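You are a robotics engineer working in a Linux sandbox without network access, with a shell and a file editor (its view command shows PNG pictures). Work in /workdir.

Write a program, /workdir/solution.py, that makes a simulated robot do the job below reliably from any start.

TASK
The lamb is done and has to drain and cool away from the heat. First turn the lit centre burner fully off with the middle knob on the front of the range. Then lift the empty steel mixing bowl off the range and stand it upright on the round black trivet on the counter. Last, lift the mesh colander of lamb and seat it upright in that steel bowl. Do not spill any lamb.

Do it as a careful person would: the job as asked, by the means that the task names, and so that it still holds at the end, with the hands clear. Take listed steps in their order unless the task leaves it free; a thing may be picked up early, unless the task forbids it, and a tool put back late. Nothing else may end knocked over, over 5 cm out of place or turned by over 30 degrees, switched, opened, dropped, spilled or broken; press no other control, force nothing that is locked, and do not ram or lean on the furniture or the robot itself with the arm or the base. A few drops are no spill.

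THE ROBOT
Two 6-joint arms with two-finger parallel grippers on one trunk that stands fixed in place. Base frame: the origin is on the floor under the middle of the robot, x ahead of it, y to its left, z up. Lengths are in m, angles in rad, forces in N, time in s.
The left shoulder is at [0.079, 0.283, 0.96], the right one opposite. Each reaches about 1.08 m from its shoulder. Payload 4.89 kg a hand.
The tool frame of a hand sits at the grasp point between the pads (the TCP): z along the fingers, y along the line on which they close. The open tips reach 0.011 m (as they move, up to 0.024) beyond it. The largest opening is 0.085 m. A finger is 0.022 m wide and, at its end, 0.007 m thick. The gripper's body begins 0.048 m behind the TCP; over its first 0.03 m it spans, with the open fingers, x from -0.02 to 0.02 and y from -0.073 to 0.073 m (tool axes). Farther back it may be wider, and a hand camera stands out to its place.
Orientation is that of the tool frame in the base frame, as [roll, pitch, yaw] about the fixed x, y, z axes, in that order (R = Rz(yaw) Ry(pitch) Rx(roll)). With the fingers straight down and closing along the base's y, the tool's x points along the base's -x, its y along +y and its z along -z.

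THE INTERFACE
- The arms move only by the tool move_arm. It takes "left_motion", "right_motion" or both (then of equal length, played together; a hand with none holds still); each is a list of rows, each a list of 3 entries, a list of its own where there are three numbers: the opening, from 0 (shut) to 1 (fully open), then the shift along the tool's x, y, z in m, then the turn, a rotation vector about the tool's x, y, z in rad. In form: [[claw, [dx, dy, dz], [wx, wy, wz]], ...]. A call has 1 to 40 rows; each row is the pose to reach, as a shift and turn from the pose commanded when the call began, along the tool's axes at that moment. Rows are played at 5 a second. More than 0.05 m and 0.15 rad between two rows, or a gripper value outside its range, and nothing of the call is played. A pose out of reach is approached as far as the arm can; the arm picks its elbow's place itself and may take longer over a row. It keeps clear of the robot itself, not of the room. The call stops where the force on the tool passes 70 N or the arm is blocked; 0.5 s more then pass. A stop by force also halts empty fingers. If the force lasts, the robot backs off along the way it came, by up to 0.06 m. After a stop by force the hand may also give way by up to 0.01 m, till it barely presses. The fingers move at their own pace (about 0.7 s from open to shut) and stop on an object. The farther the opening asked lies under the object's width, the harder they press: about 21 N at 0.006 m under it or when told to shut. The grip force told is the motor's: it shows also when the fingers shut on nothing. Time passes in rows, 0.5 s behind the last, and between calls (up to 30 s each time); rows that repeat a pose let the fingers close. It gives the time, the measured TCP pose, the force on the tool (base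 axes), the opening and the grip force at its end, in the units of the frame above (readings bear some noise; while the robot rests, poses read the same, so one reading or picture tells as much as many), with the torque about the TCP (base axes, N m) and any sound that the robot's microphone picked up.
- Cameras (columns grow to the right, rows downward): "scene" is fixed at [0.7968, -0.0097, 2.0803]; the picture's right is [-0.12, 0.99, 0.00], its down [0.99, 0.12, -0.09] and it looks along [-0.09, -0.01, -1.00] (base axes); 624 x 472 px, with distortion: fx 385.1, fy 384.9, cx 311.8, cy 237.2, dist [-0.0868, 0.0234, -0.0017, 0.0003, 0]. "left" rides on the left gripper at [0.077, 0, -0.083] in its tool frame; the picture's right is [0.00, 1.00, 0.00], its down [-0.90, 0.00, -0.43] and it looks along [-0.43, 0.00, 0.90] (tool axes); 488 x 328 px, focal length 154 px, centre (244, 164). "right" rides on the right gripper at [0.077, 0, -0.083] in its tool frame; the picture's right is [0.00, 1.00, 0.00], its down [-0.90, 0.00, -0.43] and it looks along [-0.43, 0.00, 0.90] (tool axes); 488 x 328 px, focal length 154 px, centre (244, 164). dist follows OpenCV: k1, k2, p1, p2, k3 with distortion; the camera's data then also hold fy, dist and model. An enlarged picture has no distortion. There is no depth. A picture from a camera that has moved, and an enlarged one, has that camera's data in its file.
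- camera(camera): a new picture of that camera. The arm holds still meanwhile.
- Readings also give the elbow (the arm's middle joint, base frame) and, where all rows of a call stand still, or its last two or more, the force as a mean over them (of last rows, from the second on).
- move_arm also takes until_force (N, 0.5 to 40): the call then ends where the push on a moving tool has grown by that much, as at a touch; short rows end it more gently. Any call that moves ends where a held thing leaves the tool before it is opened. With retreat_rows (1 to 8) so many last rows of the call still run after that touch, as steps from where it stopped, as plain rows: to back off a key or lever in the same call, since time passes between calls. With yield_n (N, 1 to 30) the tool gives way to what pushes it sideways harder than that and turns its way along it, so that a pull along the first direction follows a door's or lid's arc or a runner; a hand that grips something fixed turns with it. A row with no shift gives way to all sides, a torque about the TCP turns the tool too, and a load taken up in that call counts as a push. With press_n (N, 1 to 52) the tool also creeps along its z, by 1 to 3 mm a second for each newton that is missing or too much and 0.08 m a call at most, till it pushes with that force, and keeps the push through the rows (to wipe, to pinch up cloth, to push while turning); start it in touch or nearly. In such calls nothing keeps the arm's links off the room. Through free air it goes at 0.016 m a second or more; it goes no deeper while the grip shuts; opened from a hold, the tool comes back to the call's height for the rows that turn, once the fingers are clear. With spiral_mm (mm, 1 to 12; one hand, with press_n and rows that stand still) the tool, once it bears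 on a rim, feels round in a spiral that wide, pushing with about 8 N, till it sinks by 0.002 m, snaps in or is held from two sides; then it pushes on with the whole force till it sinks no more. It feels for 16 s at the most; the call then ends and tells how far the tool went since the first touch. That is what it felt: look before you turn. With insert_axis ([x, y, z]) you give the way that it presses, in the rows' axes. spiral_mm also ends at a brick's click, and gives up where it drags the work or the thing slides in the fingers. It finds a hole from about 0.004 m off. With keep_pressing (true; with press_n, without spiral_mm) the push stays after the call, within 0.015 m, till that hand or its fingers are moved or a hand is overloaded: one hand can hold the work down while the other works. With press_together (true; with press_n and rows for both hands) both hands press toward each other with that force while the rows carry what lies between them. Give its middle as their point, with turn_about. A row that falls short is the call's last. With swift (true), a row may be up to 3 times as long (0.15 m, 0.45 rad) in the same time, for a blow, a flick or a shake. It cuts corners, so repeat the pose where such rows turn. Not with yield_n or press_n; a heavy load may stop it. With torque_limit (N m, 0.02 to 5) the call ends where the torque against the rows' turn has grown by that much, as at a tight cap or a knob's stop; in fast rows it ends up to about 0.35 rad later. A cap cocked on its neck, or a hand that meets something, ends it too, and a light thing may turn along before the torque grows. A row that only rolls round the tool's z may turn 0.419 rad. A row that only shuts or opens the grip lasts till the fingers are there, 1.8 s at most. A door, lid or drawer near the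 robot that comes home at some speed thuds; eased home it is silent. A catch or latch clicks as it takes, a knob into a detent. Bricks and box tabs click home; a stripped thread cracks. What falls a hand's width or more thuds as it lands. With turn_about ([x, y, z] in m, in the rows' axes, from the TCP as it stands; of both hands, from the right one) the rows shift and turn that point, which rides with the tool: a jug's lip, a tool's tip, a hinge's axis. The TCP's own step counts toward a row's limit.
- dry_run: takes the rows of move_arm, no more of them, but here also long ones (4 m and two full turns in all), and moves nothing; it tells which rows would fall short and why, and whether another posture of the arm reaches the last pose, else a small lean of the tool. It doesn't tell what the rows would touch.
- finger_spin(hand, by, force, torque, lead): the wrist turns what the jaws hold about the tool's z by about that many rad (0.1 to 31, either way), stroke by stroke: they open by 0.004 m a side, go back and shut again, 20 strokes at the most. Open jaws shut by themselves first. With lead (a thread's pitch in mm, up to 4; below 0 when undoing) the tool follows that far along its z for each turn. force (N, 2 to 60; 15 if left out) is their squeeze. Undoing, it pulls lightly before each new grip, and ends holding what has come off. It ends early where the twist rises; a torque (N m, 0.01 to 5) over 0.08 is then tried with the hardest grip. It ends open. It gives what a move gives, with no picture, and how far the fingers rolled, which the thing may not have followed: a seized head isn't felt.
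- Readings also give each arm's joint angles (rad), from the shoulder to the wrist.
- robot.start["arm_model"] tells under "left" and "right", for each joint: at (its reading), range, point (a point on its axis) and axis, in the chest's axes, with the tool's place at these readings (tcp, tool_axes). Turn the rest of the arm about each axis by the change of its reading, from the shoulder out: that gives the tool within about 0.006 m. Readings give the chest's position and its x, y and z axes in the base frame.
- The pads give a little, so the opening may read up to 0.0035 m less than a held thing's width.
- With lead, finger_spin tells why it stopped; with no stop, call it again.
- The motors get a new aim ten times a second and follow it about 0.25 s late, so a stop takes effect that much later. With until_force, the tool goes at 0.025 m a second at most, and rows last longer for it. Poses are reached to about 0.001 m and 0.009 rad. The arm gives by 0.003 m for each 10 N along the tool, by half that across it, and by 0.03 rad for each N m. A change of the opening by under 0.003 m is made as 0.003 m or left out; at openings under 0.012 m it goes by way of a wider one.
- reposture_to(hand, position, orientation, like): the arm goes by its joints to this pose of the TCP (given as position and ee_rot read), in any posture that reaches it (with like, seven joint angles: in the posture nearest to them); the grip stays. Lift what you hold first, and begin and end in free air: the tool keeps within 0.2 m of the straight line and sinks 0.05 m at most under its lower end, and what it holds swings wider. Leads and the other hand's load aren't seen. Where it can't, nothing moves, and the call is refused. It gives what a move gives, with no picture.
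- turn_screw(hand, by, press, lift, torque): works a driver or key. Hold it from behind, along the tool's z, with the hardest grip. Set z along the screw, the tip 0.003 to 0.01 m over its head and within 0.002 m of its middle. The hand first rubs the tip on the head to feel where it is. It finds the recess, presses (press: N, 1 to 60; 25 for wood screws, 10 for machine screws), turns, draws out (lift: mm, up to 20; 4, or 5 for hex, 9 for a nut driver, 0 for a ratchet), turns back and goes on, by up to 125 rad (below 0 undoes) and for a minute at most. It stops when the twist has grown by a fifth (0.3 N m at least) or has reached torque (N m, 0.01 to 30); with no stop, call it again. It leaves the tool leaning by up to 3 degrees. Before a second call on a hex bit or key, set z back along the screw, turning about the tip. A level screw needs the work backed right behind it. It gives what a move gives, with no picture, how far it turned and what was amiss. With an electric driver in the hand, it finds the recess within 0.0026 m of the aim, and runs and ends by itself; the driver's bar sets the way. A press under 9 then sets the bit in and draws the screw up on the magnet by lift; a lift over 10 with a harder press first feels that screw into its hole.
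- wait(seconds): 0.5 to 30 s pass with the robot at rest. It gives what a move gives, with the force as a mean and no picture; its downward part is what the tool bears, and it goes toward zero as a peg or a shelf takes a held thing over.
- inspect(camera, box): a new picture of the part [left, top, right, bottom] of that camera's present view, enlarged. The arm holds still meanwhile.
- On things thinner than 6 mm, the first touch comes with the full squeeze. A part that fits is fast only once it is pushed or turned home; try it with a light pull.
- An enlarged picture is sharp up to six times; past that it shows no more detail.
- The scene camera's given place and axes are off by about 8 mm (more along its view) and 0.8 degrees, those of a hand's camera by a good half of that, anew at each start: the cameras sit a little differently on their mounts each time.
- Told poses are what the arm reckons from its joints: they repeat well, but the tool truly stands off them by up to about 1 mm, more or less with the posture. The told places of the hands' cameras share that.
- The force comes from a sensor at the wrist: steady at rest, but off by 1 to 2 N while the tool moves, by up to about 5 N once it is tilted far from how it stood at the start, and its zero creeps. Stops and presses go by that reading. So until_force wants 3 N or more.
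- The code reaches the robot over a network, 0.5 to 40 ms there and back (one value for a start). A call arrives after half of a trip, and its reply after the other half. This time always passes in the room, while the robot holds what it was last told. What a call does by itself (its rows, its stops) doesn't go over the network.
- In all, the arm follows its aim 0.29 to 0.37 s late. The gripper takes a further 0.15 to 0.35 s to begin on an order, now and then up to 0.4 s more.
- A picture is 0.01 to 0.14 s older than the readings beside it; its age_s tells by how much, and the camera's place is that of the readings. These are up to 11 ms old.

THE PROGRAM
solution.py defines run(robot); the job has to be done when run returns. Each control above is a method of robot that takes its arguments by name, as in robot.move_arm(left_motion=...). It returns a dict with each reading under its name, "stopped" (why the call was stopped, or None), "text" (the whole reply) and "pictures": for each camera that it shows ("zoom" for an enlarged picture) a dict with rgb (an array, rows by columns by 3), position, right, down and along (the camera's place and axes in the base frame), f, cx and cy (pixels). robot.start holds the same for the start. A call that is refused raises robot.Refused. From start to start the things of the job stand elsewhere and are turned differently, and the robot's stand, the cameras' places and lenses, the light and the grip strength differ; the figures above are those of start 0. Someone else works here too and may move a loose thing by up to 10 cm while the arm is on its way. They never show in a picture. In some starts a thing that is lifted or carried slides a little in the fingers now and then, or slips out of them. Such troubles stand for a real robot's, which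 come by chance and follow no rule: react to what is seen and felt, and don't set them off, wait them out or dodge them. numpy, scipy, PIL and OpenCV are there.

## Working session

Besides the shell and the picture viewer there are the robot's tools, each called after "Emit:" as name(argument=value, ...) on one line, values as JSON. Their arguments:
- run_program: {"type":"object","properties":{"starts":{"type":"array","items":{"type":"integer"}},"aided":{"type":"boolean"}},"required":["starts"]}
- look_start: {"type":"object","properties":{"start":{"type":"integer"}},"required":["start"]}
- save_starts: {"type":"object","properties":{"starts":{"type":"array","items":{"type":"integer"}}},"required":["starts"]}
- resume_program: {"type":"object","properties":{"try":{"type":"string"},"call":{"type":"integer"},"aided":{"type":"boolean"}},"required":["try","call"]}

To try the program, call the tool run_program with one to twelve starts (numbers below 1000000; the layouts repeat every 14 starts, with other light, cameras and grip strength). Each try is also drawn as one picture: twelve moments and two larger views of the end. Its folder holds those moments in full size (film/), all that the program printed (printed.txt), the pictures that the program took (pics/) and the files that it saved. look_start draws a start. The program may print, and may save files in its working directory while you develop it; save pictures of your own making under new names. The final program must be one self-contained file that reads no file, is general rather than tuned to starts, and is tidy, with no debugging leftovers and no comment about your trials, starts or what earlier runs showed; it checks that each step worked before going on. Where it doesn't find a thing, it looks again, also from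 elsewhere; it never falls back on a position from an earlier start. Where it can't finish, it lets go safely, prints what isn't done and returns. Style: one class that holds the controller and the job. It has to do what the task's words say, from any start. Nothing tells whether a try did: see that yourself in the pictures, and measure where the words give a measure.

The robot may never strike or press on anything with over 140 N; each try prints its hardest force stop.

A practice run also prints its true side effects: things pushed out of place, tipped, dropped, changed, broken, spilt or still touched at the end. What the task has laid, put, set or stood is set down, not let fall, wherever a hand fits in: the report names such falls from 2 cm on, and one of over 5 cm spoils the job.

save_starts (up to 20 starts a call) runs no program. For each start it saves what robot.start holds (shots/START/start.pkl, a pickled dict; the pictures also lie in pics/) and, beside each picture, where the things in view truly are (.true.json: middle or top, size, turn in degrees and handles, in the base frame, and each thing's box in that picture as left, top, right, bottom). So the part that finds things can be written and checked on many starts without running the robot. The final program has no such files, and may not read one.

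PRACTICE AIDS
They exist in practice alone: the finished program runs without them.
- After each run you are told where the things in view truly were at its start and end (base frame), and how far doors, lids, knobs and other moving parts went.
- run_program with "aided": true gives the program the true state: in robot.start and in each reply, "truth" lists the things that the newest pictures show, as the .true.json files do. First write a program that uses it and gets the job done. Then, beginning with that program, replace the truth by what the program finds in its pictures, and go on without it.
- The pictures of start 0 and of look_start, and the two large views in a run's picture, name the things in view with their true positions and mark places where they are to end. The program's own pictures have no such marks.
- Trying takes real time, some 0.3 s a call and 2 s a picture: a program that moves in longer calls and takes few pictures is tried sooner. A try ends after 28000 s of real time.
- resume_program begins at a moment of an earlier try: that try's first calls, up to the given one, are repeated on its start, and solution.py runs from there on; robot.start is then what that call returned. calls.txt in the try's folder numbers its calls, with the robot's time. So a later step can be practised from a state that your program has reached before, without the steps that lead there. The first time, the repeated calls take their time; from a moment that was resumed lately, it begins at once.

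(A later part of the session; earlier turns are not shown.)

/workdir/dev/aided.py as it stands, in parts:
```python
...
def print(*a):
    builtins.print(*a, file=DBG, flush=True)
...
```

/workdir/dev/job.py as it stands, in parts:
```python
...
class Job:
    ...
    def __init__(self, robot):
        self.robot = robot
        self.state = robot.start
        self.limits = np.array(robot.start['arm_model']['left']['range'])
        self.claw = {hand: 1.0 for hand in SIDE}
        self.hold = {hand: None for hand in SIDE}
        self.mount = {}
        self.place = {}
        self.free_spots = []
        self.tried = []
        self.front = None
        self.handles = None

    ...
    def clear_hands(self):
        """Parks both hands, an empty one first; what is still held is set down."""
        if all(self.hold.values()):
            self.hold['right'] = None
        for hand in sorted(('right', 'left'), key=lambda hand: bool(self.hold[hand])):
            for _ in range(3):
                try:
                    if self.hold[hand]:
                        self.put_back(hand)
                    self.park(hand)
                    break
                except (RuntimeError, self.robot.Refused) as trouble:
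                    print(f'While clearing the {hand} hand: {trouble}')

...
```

Emit:
run_program(starts=[41000,41001,41002,41003,41004,41005,41006,41007,41008,41009,41010,41011])

```text
start 41000: the program ran to its end; ended at 297 s after 206 calls; force stops 0; side effects: none; picture: runs/032_start41000/film.png
truly, at the start (base frame, m): centre burner knob middle [0.716, 0.15, 0.832], turned to 90.0 degrees (shut 0.0, open 165.0); steel mixing bowl middle [0.891, -0.072, 0.99], turned -90.0 degrees; trivet middle [0.752, -0.459, 0.929], turned -71.0 degrees; mesh colander middle [0.881, 0.379, 1.009], turned -90.0 degrees; bowl top [0.891, -0.072, 0.949], turned -90.0 degrees; front left burner knob middle [0.716, 0.305, 0.832], turned to 0.0 degrees (shut 0.0, open 165.0); back left burner knob middle [0.716, 0.39, 0.832], turned to 0.0 degrees (shut 0.0, open 165.0)
truly, at the end (base frame, m): centre burner knob middle [0.716, 0.15, 0.832], turned to -0.0 degrees (shut 0.0, open 165.0); steel mixing bowl middle [0.749, -0.459, 0.983], turned -90.0 degrees; trivet middle [0.752, -0.459, 0.929], turned -71.0 degrees; mesh colander middle [0.751, -0.458, 1.006], turned -107.0 degrees; bowl top [0.749, -0.459, 0.942], turned -90.0 degrees
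truly, parts that move: centre burner knob turns from 0 (shut) to 165 (open) degrees: 90 at the start, -0 to 90 on the way, -0 at the end; front left burner knob turns from 0 (shut) to 165 (open) degrees: 0 at the start, 0 to 0 on the way, 0 at the end; back left burner knob turns from 0 (shut) to 165 (open) degrees: 0 at the start, 0 to 0 on the way, 0 at the end; oven light knob turns from 0 (shut) to 90 (open) degrees: 0 at the start, 0 to 0 on the way, 0 at the end; front right burner knob turns from 0 (shut) to 165 (open) degrees: 0 at the start, 0 to 0 on the way, 0 at the end; back right burner knob turns from 0 (shut) to 165 (open) degrees: 0 at the start, 0 to 0 on the way, 0 at the end; oven dial turns from 0 (shut) to 260 (open) degrees: 0 at the start, 0 to 0 on the way, 0 at the end; oven door turns from 0 (shut) to 88 (open) degrees: -0 at the start, -0 to -0 on the way, -0 at the end
Done: the burner is off, and the colander sits in the bowl on the trivet.

start 41001: the program ran to its end; ended at 296 s after 212 calls; force stops 0; side effects: none; picture: runs/032_start41001/film.png
truly, at the start (base frame, m): centre burner knob middle [0.716, 0.25, 0.832], turned to 90.0 degrees (shut 0.0, open 165.0); steel mixing bowl middle [0.891, 0.028, 0.99], turned -90.0 degrees; trivet middle [0.769, -0.455, 0.929], turned 99.0 degrees; mesh colander middle [0.881, 0.479, 1.009], turned -90.0 degrees; bowl top [0.891, 0.028, 0.949], turned -90.0 degrees; oven dial middle [0.715, -0.075, 0.832], turned to 0.0 degrees (shut 0.0, open 260.0); wooden spatula middle [0.81, 0.194, 0.949], turned 84.0 degrees; front left burner knob middle [0.716, 0.405, 0.832], turned to 0.0 degrees (shut 0.0, open 165.0); back right burner knob middle [0.715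, 0.01, 0.832], turned to 0.0 degrees (shut 0.0, open 165.0)
truly, at the end (base frame, m): centre burner knob middle [0.716, 0.25, 0.832], turned to -0.0 degrees (shut 0.0, open 165.0); steel mixing bowl middle [0.77, -0.455, 0.983], turned -91.0 degrees; trivet middle [0.769, -0.455, 0.929], turned 99.0 degrees; mesh colander middle [0.772, -0.45, 1.006], turned -105.0 degrees; bowl top [0.77, -0.455, 0.942], turned -91.0 degrees
truly, parts that move: centre burner knob turns from 0 (shut) to 165 (open) degrees: 90 at the start, -0 to 90 on the way, -0 at the end; oven dial turns from 0 (shut) to 260 (open) degrees: 0 at the start, 0 to 0 on the way, 0 at the end; front left burner knob turns from 0 (shut) to 165 (open) degrees: 0 at the start, 0 to 0 on the way, 0 at the end; back right burner knob turns from 0 (shut) to 165 (open) degrees: 0 at the start, 0 to 0 on the way, 0 at the end; back left burner knob turns from 0 (shut) to 165 (open) degrees: 0 at the start, 0 to 0 on the way, 0 at the end; oven light knob turns from 0 (shut) to 90 (open) degrees: 0 at the start, 0 to 0 on the way, 0 at the end; front right burner knob turns from 0 (shut) to 165 (open) degrees: 0 at the start, 0 to 0 on the way, 0 at the end; oven door turns from 0 (shut) to 88 (open) degrees: -0 at the start, -0 to -0 on the way, -0 at the end
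Done: the burner is off, and the colander sits in the bowl on the trivet.

start 41002: the program ran to its end; ended at 306 s after 212 calls; force stops 0; side effects: none; picture: runs/032_start41002/film.png
truly, at the start (base frame, m): centre burner knob middle [0.715, 0.15, 0.832], turned to 90.0 degrees (shut 0.0, open 165.0); steel mixing bowl middle [0.891, -0.071, 0.99], turned -90.0 degrees; trivet middle [0.764, -0.593, 0.929], turned 23.0 degrees; mesh colander middle [0.881, 0.379, 1.009], turned -90.0 degrees; bowl top [0.891, -0.071, 0.949], turned -90.0 degrees
truly, at the end (base frame, m): centre burner knob middle [0.715, 0.15, 0.832], turned to -0.0 degrees (shut 0.0, open 165.0); steel mixing bowl middle [0.762, -0.594, 0.983], turned -90.0 degrees; trivet middle [0.764, -0.593, 0.929], turned 23.0 degrees; mesh colander middle [0.764, -0.592, 1.006], turned -106.0 degrees; bowl top [0.762, -0.594, 0.942], turned -90.0 degrees
truly, parts that move: centre burner knob turns from 0 (shut) to 165 (open) degrees: 90 at the start, -0 to 90.2 on the way, -0 at the end; back left burner knob turns from 0 (shut) to 165 (open) degrees: 0 at the start, 0 to 0 on the way, 0 at the end; oven light knob turns from 0 (shut) to 90 (open) degrees: 0 at the start, 0 to 0 on the way, 0 at the end; front left burner knob turns from 0 (shut) to 165 (open) degrees: 0 at the start, 0 to 0 on the way, 0 at the end; front right burner knob turns from 0 (shut) to 165 (open) degrees: 0 at the start, 0 to 0 on the way, 0 at the end; back right burner knob turns from 0 (shut) to 165 (open) degrees: 0 at the start, 0 to 0 on the way, 0 at the end; oven dial turns from 0 (shut) to 260 (open) degrees: 0 at the start, 0 to 0 on the way, 0 at the end; oven door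 turns from 0 (shut) to 88 (open) degrees: -0 at the start, -0 to -0 on the way, -0 at the end
Done: the burner is off, and the colander sits in the bowl on the trivet.

start 41003: the program ran to its end; ended at 296 s after 212 calls; force stops 0; side effects: none; picture: runs/032_start41003/film.png
truly, at the start (base frame, m): centre burner knob middle [0.665, 0.2, 0.832], turned to 90.0 degrees (shut 0.0, open 165.0); steel mixing bowl middle [0.841, -0.021, 0.99], turned -90.0 degrees; trivet middle [0.674, -0.465, 0.929], turned 159.0 degrees; mesh colander middle [0.831, 0.429, 1.009], turned -90.0 degrees; bowl top [0.841, -0.021, 0.949], turned -90.0 degrees; oven dial middle [0.665, -0.125, 0.832], turned to 0.0 degrees (shut 0.0, open 260.0); front left burner knob middle [0.665, 0.355, 0.832], turned to 0.0 degrees (shut 0.0, open 165.0); wooden spatula middle [0.76, 0.144, 0.949], turned 84.0 degrees; back right burner knob middle [0.665, -0.04, 0.832], turned to 0.0 degrees (shut 0.0, open 165.0); back left burner knob middle [0.665, 0.44, 0.832], turned to 0.0 degrees (shut 0.0, open 165.0)
truly, at the end (base frame, m): centre burner knob middle [0.665, 0.2, 0.832], turned to -0.0 degrees (shut 0.0, open 165.0); steel mixing bowl middle [0.672, -0.464, 0.983], turned -90.0 degrees; mesh colander middle [0.672, -0.464, 1.006], turned -106.0 degrees; bowl top [0.672, -0.464, 0.942], turned -90.0 degrees
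truly, parts that move: centre burner knob turns from 0 (shut) to 165 (open) degrees: 90 at the start, -0 to 90 on the way, -0 at the end; oven dial turns from 0 (shut) to 260 (open) degrees: 0 at the start, 0 to 0 on the way, 0 at the end; front left burner knob turns from 0 (shut) to 165 (open) degrees: 0 at the start, 0 to 0 on the way, 0 at the end; back right burner knob turns from 0 (shut) to 165 (open) degrees: 0 at the start, 0 to 0 on the way, 0 at the end; back left burner knob turns from 0 (shut) to 165 (open) degrees: 0 at the start, 0 to 0 on the way, 0 at the end; oven light knob turns from 0 (shut) to 90 (open) degrees: 0 at the start, 0 to 0 on the way, 0 at the end; front right burner knob turns from 0 (shut) to 165 (open) degrees: 0 at the start, 0 to 0 on the way, 0 at the end; oven door turns from 0 (shut) to 88 (open) degrees: -0 at the start, -0 to -0 on the way, -0 at the end
Done: the burner is off, and the colander sits in the bowl on the trivet.

start 41004: the program ran to its end; ended at 245 s after 180 calls; force stops 0; side effects: none; picture: runs/032_start41004/film.png
truly, at the start (base frame, m): centre burner knob middle [0.647, -0.294, 0.832], turned to 90.0 degrees (shut 0.0, open 165.0); steel mixing bowl middle [0.615, -0.574, 0.99], turned -135.0 degrees; trivet middle [0.221, -0.789, 0.929], turned 135.0 degrees; mesh colander middle [0.926, -0.249, 1.009], turned -135.0 degrees; bowl top [0.615, -0.574, 0.949], turned -135.0 degrees; large burner cap middle [0.624, -0.594, 0.908], turned -135.0 degrees; wooden spatula middle [0.675, -0.4, 0.949], turned 39.0 degrees; oven dial middle [0.418, -0.524, 0.832], turned to 0.0 degrees (shut 0.0, open 260.0); back right burner knob middle [0.478, -0.463, 0.832], turned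 to 0.0 degrees (shut 0.0, open 165.0)
truly, at the end (base frame, m): centre burner knob middle [0.647, -0.294, 0.832], turned to -0.0 degrees (shut 0.0, open 165.0); steel mixing bowl middle [0.218, -0.789, 0.983], turned -135.0 degrees; trivet middle [0.221, -0.789, 0.929], turned 135.0 degrees; mesh colander middle [0.218, -0.794, 1.006], turned -131.0 degrees; bowl top [0.218, -0.789, 0.942], turned -135.0 degrees; wooden spatula middle [0.675, -0.4, 0.949], turned 39.0 degrees; oven dial middle [0.418, -0.524, 0.832], turned to 0.0 degrees (shut 0.0, open 260.0); large burner cap middle [0.624, -0.594, 0.908], turned -135.0 degrees; back right burner knob middle [0.478, -0.463, 0.832], turned to 0.0 degrees (shut 0.0, open 165.0)
truly, parts that move: centre burner knob turns from 0 (shut) to 165 (open) degrees: 90 at the start, -0 to 90 on the way, -0 at the end; oven dial turns from 0 (shut) to 260 (open) degrees: 0 at the start, 0 to 0 on the way, 0 at the end; back right burner knob turns from 0 (shut) to 165 (open) degrees: 0 at the start, 0 to 0 on the way, 0 at the end; front left burner knob turns from 0 (shut) to 165 (open) degrees: 0 at the start, 0 to 0 on the way, 0 at the end; front right burner knob turns from 0 (shut) to 165 (open) degrees: 0 at the start, 0 to 0 on the way, 0 at the end; back left burner knob turns from 0 (shut) to 165 (open) degrees: 0 at the start, 0 to 0 on the way, 0 at the end; oven light knob turns from 0 (shut) to 90 (open) degrees: 0 at the start, 0 to 0 on the way, 0 at the end; oven door turns from 0 (shut) to 88 (open) degrees: -0 at the start, -0 to -0 on the way, -0 at the end
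Done: the burner is off, and the colander sits in the bowl on the trivet.

start 41005: the program ran to its end; ended at 300 s after 212 calls; force stops 0; side effects: none; picture: runs/032_start41005/film.png
truly, at the start (base frame, m): centre burner knob middle [0.715, 0.25, 0.832], turned to 90.0 degrees (shut 0.0, open 165.0); steel mixing bowl middle [0.891, 0.029, 0.99], turned -90.0 degrees; trivet middle [0.733, -0.412, 0.929], turned 21.0 degrees; mesh colander middle [0.881, 0.479, 1.009], turned -90.0 degrees; bowl top [0.891, 0.029, 0.949], turned -90.0 degrees
truly, at the end (base frame, m): centre burner knob middle [0.715, 0.25, 0.832], turned to -0.0 degrees (shut 0.0, open 165.0); steel mixing bowl middle [0.734, -0.413, 0.983], turned -91.0 degrees; trivet middle [0.733, -0.412, 0.929], turned 21.0 degrees; mesh colander middle [0.734, -0.406, 1.006], turned -104.0 degrees; bowl top [0.734, -0.413, 0.942], turned -91.0 degrees
truly, parts that move: centre burner knob turns from 0 (shut) to 165 (open) degrees: 90 at the start, -0 to 90 on the way, -0 at the end; back left burner knob turns from 0 (shut) to 165 (open) degrees: 0 at the start, 0 to 0 on the way, 0 at the end; front left burner knob turns from 0 (shut) to 165 (open) degrees: 0 at the start, 0 to 0 on the way, 0 at the end; oven light knob turns from 0 (shut) to 90 (open) degrees: 0 at the start, 0 to 0 on the way, 0 at the end; front right burner knob turns from 0 (shut) to 165 (open) degrees: 0 at the start, 0 to 0 on the way, 0 at the end; back right burner knob turns from 0 (shut) to 165 (open) degrees: 0 at the start, 0 to 0 on the way, 0 at the end; oven dial turns from 0 (shut) to 260 (open) degrees: 0 at the start, 0 to 0 on the way, 0 at the end; oven door turns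 from 0 (shut) to 88 (open) degrees: -0 at the start, -0 to -0 on the way, -0 at the end
Done: the burner is off, and the colander sits in the bowl on the trivet.

start 41006: the program ran to its end; ended at 288 s after 206 calls; force stops 0; side effects: none; picture: runs/032_start41006/film.png
truly, at the start (base frame, m): centre burner knob middle [0.716, 0.2, 0.832], turned to 90.0 degrees (shut 0.0, open 165.0); steel mixing bowl middle [0.891, -0.022, 0.99], turned -90.0 degrees; trivet middle [0.739, -0.41, 0.929], turned -165.0 degrees; mesh colander middle [0.881, 0.429, 1.009], turned -90.0 degrees; bowl top [0.891, -0.022, 0.949], turned -90.0 degrees; oven dial middle [0.715, -0.125, 0.832], turned to 0.0 degrees (shut 0.0, open 260.0); back right burner knob middle [0.715, -0.04, 0.832], turned to 0.0 degrees (shut 0.0, open 165.0)
truly, at the end (base frame, m): centre burner knob middle [0.716, 0.2, 0.832], turned to -0.0 degrees (shut 0.0, open 165.0); steel mixing bowl middle [0.738, -0.412, 0.983], turned -91.0 degrees; trivet middle [0.739, -0.41, 0.929], turned -165.0 degrees; mesh colander middle [0.74, -0.408, 1.006], turned -106.0 degrees; bowl top [0.738, -0.412, 0.942], turned -91.0 degrees
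truly, parts that move: centre burner knob turns from 0 (shut) to 165 (open) degrees: 90 at the start, -0 to 90 on the way, -0 at the end; oven dial turns from 0 (shut) to 260 (open) degrees: 0 at the start, 0 to 0 on the way, 0 at the end; back right burner knob turns from 0 (shut) to 165 (open) degrees: 0 at the start, 0 to 0 on the way, 0 at the end; back left burner knob turns from 0 (shut) to 165 (open) degrees: 0 at the start, 0 to 0 on the way, 0 at the end; front left burner knob turns from 0 (shut) to 165 (open) degrees: 0 at the start, 0 to 0 on the way, 0 at the end; oven light knob turns from 0 (shut) to 90 (open) degrees: 0 at the start, 0 to 0 on the way, 0 at the end; front right burner knob turns from 0 (shut) to 165 (open) degrees: 0 at the start, 0 to 0 on the way, 0 at the end; oven door turns from 0 (shut) to 88 (open) degrees: -0 at the start, -0 to -0 on the way, -0 at the end
Done: the burner is off, and the colander sits in the bowl on the trivet.

start 41007: the program ran to its end; ended at 282 s after 206 calls; force stops 0; side effects: none; picture: runs/032_start41007/film.png
truly, at the start (base frame, m): centre burner knob middle [0.765, 0.2, 0.832], turned to 90.0 degrees (shut 0.0, open 165.0); steel mixing bowl middle [0.941, -0.021, 0.99], turned -90.0 degrees; trivet middle [0.819, -0.437, 0.929], turned 76.0 degrees; mesh colander middle [0.931, 0.429, 1.009], turned -90.0 degrees; bowl top [0.941, -0.021, 0.949], turned -90.0 degrees; front left burner knob middle [0.765, 0.355, 0.832], turned to 0.0 degrees (shut 0.0, open 165.0); back left burner knob middle [0.765, 0.44, 0.832], turned to 0.0 degrees (shut 0.0, open 165.0); oven light knob middle [0.765, 0.525, 0.832], turned to 0.0 degrees (shut 0.0, open 90.0)
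truly, at the end (base frame, m): centre burner knob middle [0.765, 0.2, 0.832], turned to -0.0 degrees (shut 0.0, open 165.0); steel mixing bowl middle [0.816, -0.439, 0.983], turned -92.0 degrees; trivet middle [0.819, -0.437, 0.929], turned 76.0 degrees; mesh colander middle [0.819, -0.435, 1.006], turned -105.0 degrees; bowl top [0.816, -0.439, 0.942], turned -92.0 degrees
truly, parts that move: centre burner knob turns from 0 (shut) to 165 (open) degrees: 90 at the start, -0 to 90 on the way, -0 at the end; front left burner knob turns from 0 (shut) to 165 (open) degrees: 0 at the start, 0 to 0 on the way, 0 at the end; back left burner knob turns from 0 (shut) to 165 (open) degrees: 0 at the start, 0 to 0 on the way, 0 at the end; oven light knob turns from 0 (shut) to 90 (open) degrees: 0 at the start, 0 to 0 on the way, 0 at the end; front right burner knob turns from 0 (shut) to 165 (open) degrees: 0 at the start, 0 to 0 on the way, 0 at the end; back right burner knob turns from 0 (shut) to 165 (open) degrees: 0 at the start, 0 to 0 on the way, 0 at the end; oven dial turns from 0 (shut) to 260 (open) degrees: 0 at the start, 0 to 0 on the way, 0 at the end; oven door turns from 0 (shut) to 88 (open) degrees: -0 at the start, -0 to -0 on the way, -0 at the end
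Done: the burner is off, and the colander sits in the bowl on the trivet.

start 41008: the program ran to its end; ended at 285 s after 204 calls; force stops 0; side effects: none; picture: runs/032_start41008/film.png
truly, at the start (base frame, m): centre burner knob middle [0.715, 0.2, 0.832], turned to 90.0 degrees (shut 0.0, open 165.0); steel mixing bowl middle [0.891, -0.021, 0.99], turned -90.0 degrees; trivet middle [0.754, -0.382, 0.929], turned 37.0 degrees; mesh colander middle [0.881, 0.429, 1.009], turned -90.0 degrees; bowl top [0.891, -0.021, 0.949], turned -90.0 degrees
truly, at the end (base frame, m): centre burner knob middle [0.715, 0.2, 0.832], turned to 0.0 degrees (shut 0.0, open 165.0); steel mixing bowl middle [0.754, -0.384, 0.983], turned -91.0 degrees; trivet middle [0.754, -0.382, 0.929], turned 37.0 degrees; mesh colander middle [0.756, -0.383, 1.006], turned -106.0 degrees; bowl top [0.754, -0.384, 0.942], turned -91.0 degrees
truly, parts that move: centre burner knob turns from 0 (shut) to 165 (open) degrees: 90 at the start, -0 to 91.1 on the way, 0 at the end; back left burner knob turns from 0 (shut) to 165 (open) degrees: 0 at the start, 0 to 0 on the way, 0 at the end; front left burner knob turns from 0 (shut) to 165 (open) degrees: 0 at the start, 0 to 0 on the way, 0 at the end; oven light knob turns from 0 (shut) to 90 (open) degrees: 0 at the start, 0 to 0 on the way, 0 at the end; front right burner knob turns from 0 (shut) to 165 (open) degrees: 0 at the start, 0 to 0 on the way, 0 at the end; back right burner knob turns from 0 (shut) to 165 (open) degrees: 0 at the start, 0 to 0 on the way, 0 at the end; oven dial turns from 0 (shut) to 260 (open) degrees: 0 at the start, 0 to 0 on the way, 0 at the end; oven door turns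 from 0 (shut) to 88 (open) degrees: -0 at the start, -0 to -0 on the way, -0 at the end
Done: the burner is off, and the colander sits in the bowl on the trivet.

start 41009: the program ran to its end; ended at 292 s after 202 calls; force stops 0; side effects: none; picture: runs/032_start41009/film.png
truly, at the start (base frame, m): centre burner knob middle [0.765, 0.2, 0.832], turned to 90.0 degrees (shut 0.0, open 165.0); steel mixing bowl middle [0.941, -0.021, 0.99], turned -90.0 degrees; trivet middle [0.781, -0.436, 0.929], turned 150.0 degrees; mesh colander middle [0.931, 0.429, 1.009], turned -90.0 degrees; bowl top [0.941, -0.021, 0.949], turned -90.0 degrees
truly, at the end (base frame, m): centre burner knob middle [0.765, 0.2, 0.832], turned to -0.0 degrees (shut 0.0, open 165.0); steel mixing bowl middle [0.783, -0.435, 0.983], turned -90.0 degrees; trivet middle [0.781, -0.436, 0.929], turned 150.0 degrees; mesh colander middle [0.785, -0.433, 1.006], turned -107.0 degrees; bowl top [0.783, -0.435, 0.942], turned -90.0 degrees
truly, parts that move: centre burner knob turns from 0 (shut) to 165 (open) degrees: 90 at the start, -0 to 90.5 on the way, -0 at the end; back left burner knob turns from 0 (shut) to 165 (open) degrees: 0 at the start, 0 to 0 on the way, 0 at the end; front left burner knob turns from 0 (shut) to 165 (open) degrees: 0 at the start, 0 to 0 on the way, 0 at the end; oven light knob turns from 0 (shut) to 90 (open) degrees: 0 at the start, 0 to 0 on the way, 0 at the end; front right burner knob turns from 0 (shut) to 165 (open) degrees: 0 at the start, 0 to 0 on the way, 0 at the end; back right burner knob turns from 0 (shut) to 165 (open) degrees: 0 at the start, 0 to 0 on the way, 0 at the end; oven dial turns from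 0 (shut) to 260 (open) degrees: 0 at the start, 0 to 0 on the way, 0 at the end; oven door turns from 0 (shut) to 88 (open) degrees: -0 at the start, -0 to -0 on the way, -0 at the end
Done: the burner is off, and the colander sits in the bowl on the trivet.

start 41010: the program ran to its end; ended at 283 s after 206 calls; force stops 0; side effects: none; picture: runs/032_start41010/film.png
truly, at the start (base frame, m): centre burner knob middle [0.715, 0.2, 0.832], turned to 90.0 degrees (shut 0.0, open 165.0); steel mixing bowl middle [0.891, -0.021, 0.99], turned -90.0 degrees; trivet middle [0.711, -0.379, 0.929], turned -94.0 degrees; mesh colander middle [0.881, 0.429, 1.009], turned -90.0 degrees; bowl top [0.891, -0.021, 0.949], turned -90.0 degrees; wooden spatula middle [0.81, 0.144, 0.949], turned 84.0 degrees; front left burner knob middle [0.715, 0.355, 0.832], turned to 0.0 degrees (shut 0.0, open 165.0)
truly, at the end (base frame, m): centre burner knob middle [0.715, 0.2, 0.832], turned to -0.0 degrees (shut 0.0, open 165.0); steel mixing bowl middle [0.716, -0.379, 0.983], turned -91.0 degrees; trivet middle [0.711, -0.379, 0.929], turned -94.0 degrees; mesh colander middle [0.717, -0.38, 1.006], turned -108.0 degrees; bowl top [0.716, -0.379, 0.942], turned -91.0 degrees
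truly, parts that move: centre burner knob turns from 0 (shut) to 165 (open) degrees: 90 at the start, -0 to 90.8 on the way, -0 at the end; front left burner knob turns from 0 (shut) to 165 (open) degrees: 0 at the start, 0 to 0 on the way, 0 at the end; back left burner knob turns from 0 (shut) to 165 (open) degrees: 0 at the start, 0 to 0 on the way, 0 at the end; oven light knob turns from 0 (shut) to 90 (open) degrees: 0 at the start, 0 to 0 on the way, 0 at the end; front right burner knob turns from 0 (shut) to 165 (open) degrees: 0 at the start, 0 to 0 on the way, 0 at the end; back right burner knob turns from 0 (shut) to 165 (open) degrees: 0 at the start, 0 to 0 on the way, 0 at the end; oven dial turns from 0 (shut) to 260 (open) degrees: 0 at the start, 0 to 0 on the way, 0 at the end; oven door turns from 0 (shut) to 88 (open) degrees: -0 at the start, -0 to -0 on the way, -0 at the end
Done: the burner is off, and the colander sits in the bowl on the trivet.

start 41011: the program ran to its end; ended at 252 s after 174 calls; force stops 0; side effects: none; picture: runs/032_start41011/film.png
truly, at the start (base frame, m): centre burner knob middle [0.716, 0.25, 0.832], turned to 90.0 degrees (shut 0.0, open 165.0); steel mixing bowl middle [0.891, 0.028, 0.99], turned -90.0 degrees; trivet middle [0.73, -0.298, 0.929], turned -180.0 degrees; mesh colander middle [0.881, 0.479, 1.009], turned -90.0 degrees; bowl top [0.891, 0.028, 0.949], turned -90.0 degrees; wooden spatula middle [0.81, 0.194, 0.949], turned 84.0 degrees
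truly, at the end (base frame, m): centre burner knob middle [0.716, 0.25, 0.832], turned to -0.0 degrees (shut 0.0, open 165.0); steel mixing bowl middle [0.731, -0.3, 0.983], turned -90.0 degrees; trivet middle [0.73, -0.298, 0.929], turned -180.0 degrees; mesh colander middle [0.722, -0.293, 1.006], turned -93.0 degrees; bowl top [0.731, -0.3, 0.942], turned -90.0 degrees
truly, parts that move: centre burner knob turns from 0 (shut) to 165 (open) degrees: 90 at the start, -0 to 92.2 on the way, -0 at the end; back left burner knob turns from 0 (shut) to 165 (open) degrees: 0 at the start, 0 to 0 on the way, 0 at the end; front left burner knob turns from 0 (shut) to 165 (open) degrees: 0 at the start, 0 to 0 on the way, 0 at the end; oven light knob turns from 0 (shut) to 90 (open) degrees: 0 at the start, 0 to 0 on the way, 0 at the end; front right burner knob turns from 0 (shut) to 165 (open) degrees: 0 at the start, 0 to 0 on the way, 0 at the end; back right burner knob turns from 0 (shut) to 165 (open) degrees: 0 at the start, 0 to 0 on the way, 0 at the end; oven dial turns from 0 (shut) to 260 (open) degrees: 0 at the start, 0 to 0 on the way, 0 at the end; oven door turns from 0 (shut) to 88 (open) degrees: -0 at the start, -0 to -0 on the way, -0 at the end
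Done: the burner is off, and the colander sits in the bowl on the trivet.
```

View /workdir/runs/032_start41003/film.png

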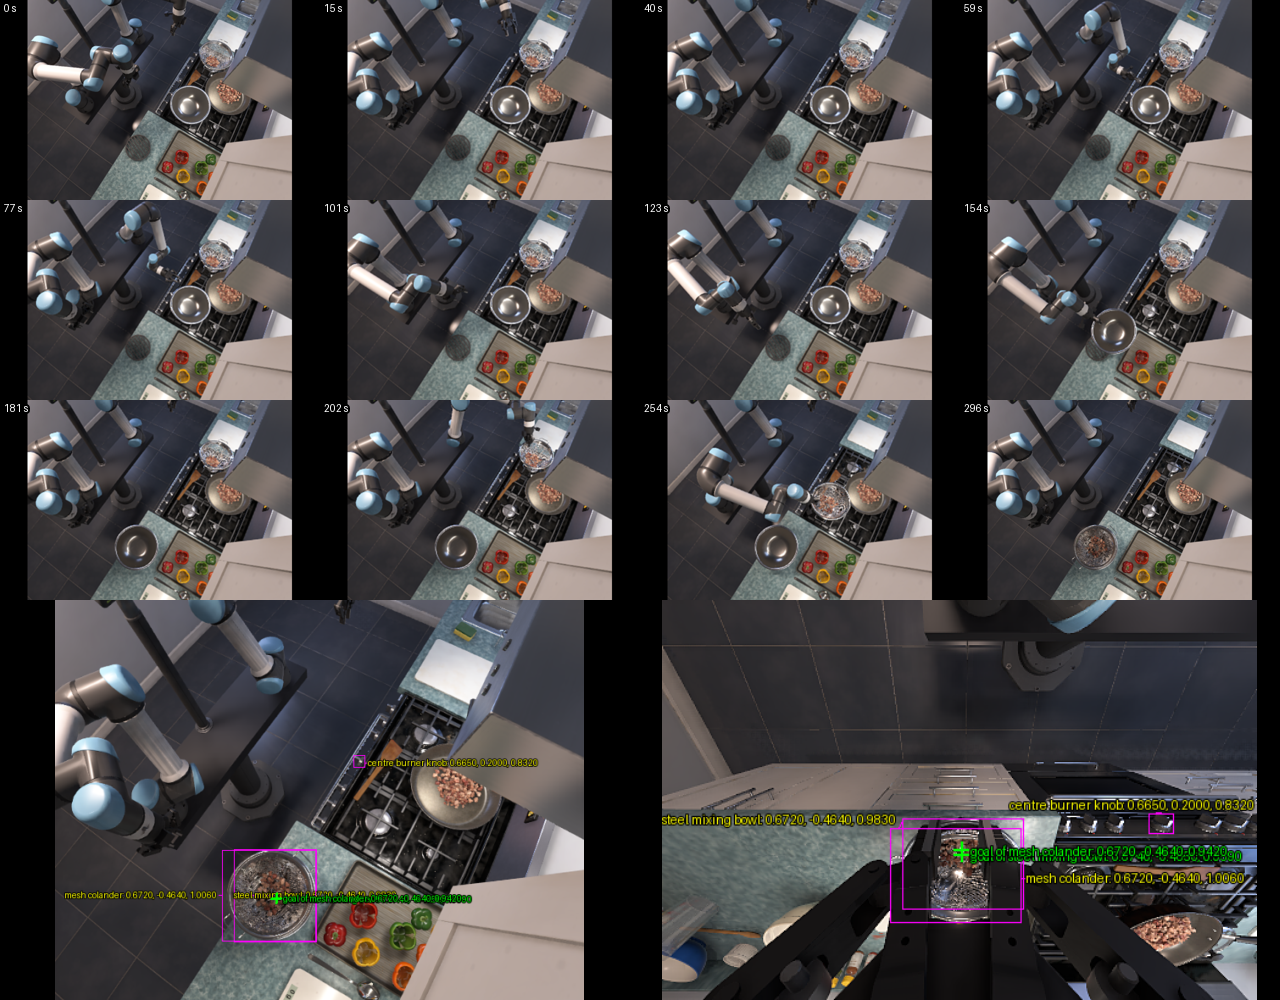

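```bash
cd /workdir; cp dev/job.py dev/job_v4.py; ls runs/032_start41003 runs/032_start41003/film
```

```text
runs/032_start41003:
calls.txt
film
film.png
pics
printed.txt
solution.py

runs/032_start41003/film:
00_0s.png
01_15s.png
02_40s.png
03_59s.png
04_77s.png
05_101s.png
06_123s.png
07_154s.png
08_181s.png
09_202s.png
10_254s.png
11_296s.png
```

```bash
cd /workdir; python - <<'PY'
s=open('dev/job.py').read()
s=s.replace("except (RuntimeError, self.robot.Refused) as trouble:","except self.troubles as trouble:")
s=s.replace("""        self.robot = robot
        self.state""","""        self.robot = robot
        self.troubles = RuntimeError, ValueError, robot.Refused
        self.state""")
open('dev/job.py','w').write(s)
import random
random.seed(5)
out=[]
for lay in [6,7,12,5,0,1,2,3,4,8,9,10, 11,13,12,5,6,7,0,2,4,9,10,13]:
    out.append(random.randrange(4000,71000)*14+lay)
print(out[:12]); print(out[12:])
PY
cp dev/job.py solution.py; diff dev/job_v4.py solution.py; python -m pyflakes solution.py 2>&1 | head
```

```text
[524740, 713909, 109226, 910425, 513002, 151145, 343814, 263735, 738238, 916742, 508461, 754694]
[243121, 513533, 80064, 453703, 804964, 568855, 390110, 770618, 348870, 188001, 310642, 872283]
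420a421
>         self.troubles = RuntimeError, ValueError, robot.Refused
1041c1042
<                 except (RuntimeError, self.robot.Refused) as trouble:
---
>                 except self.troubles as trouble:
1049c1050
<             except (RuntimeError, self.robot.Refused) as trouble:
---
>             except self.troubles as trouble:
python3.13: No module named pyflakes
```

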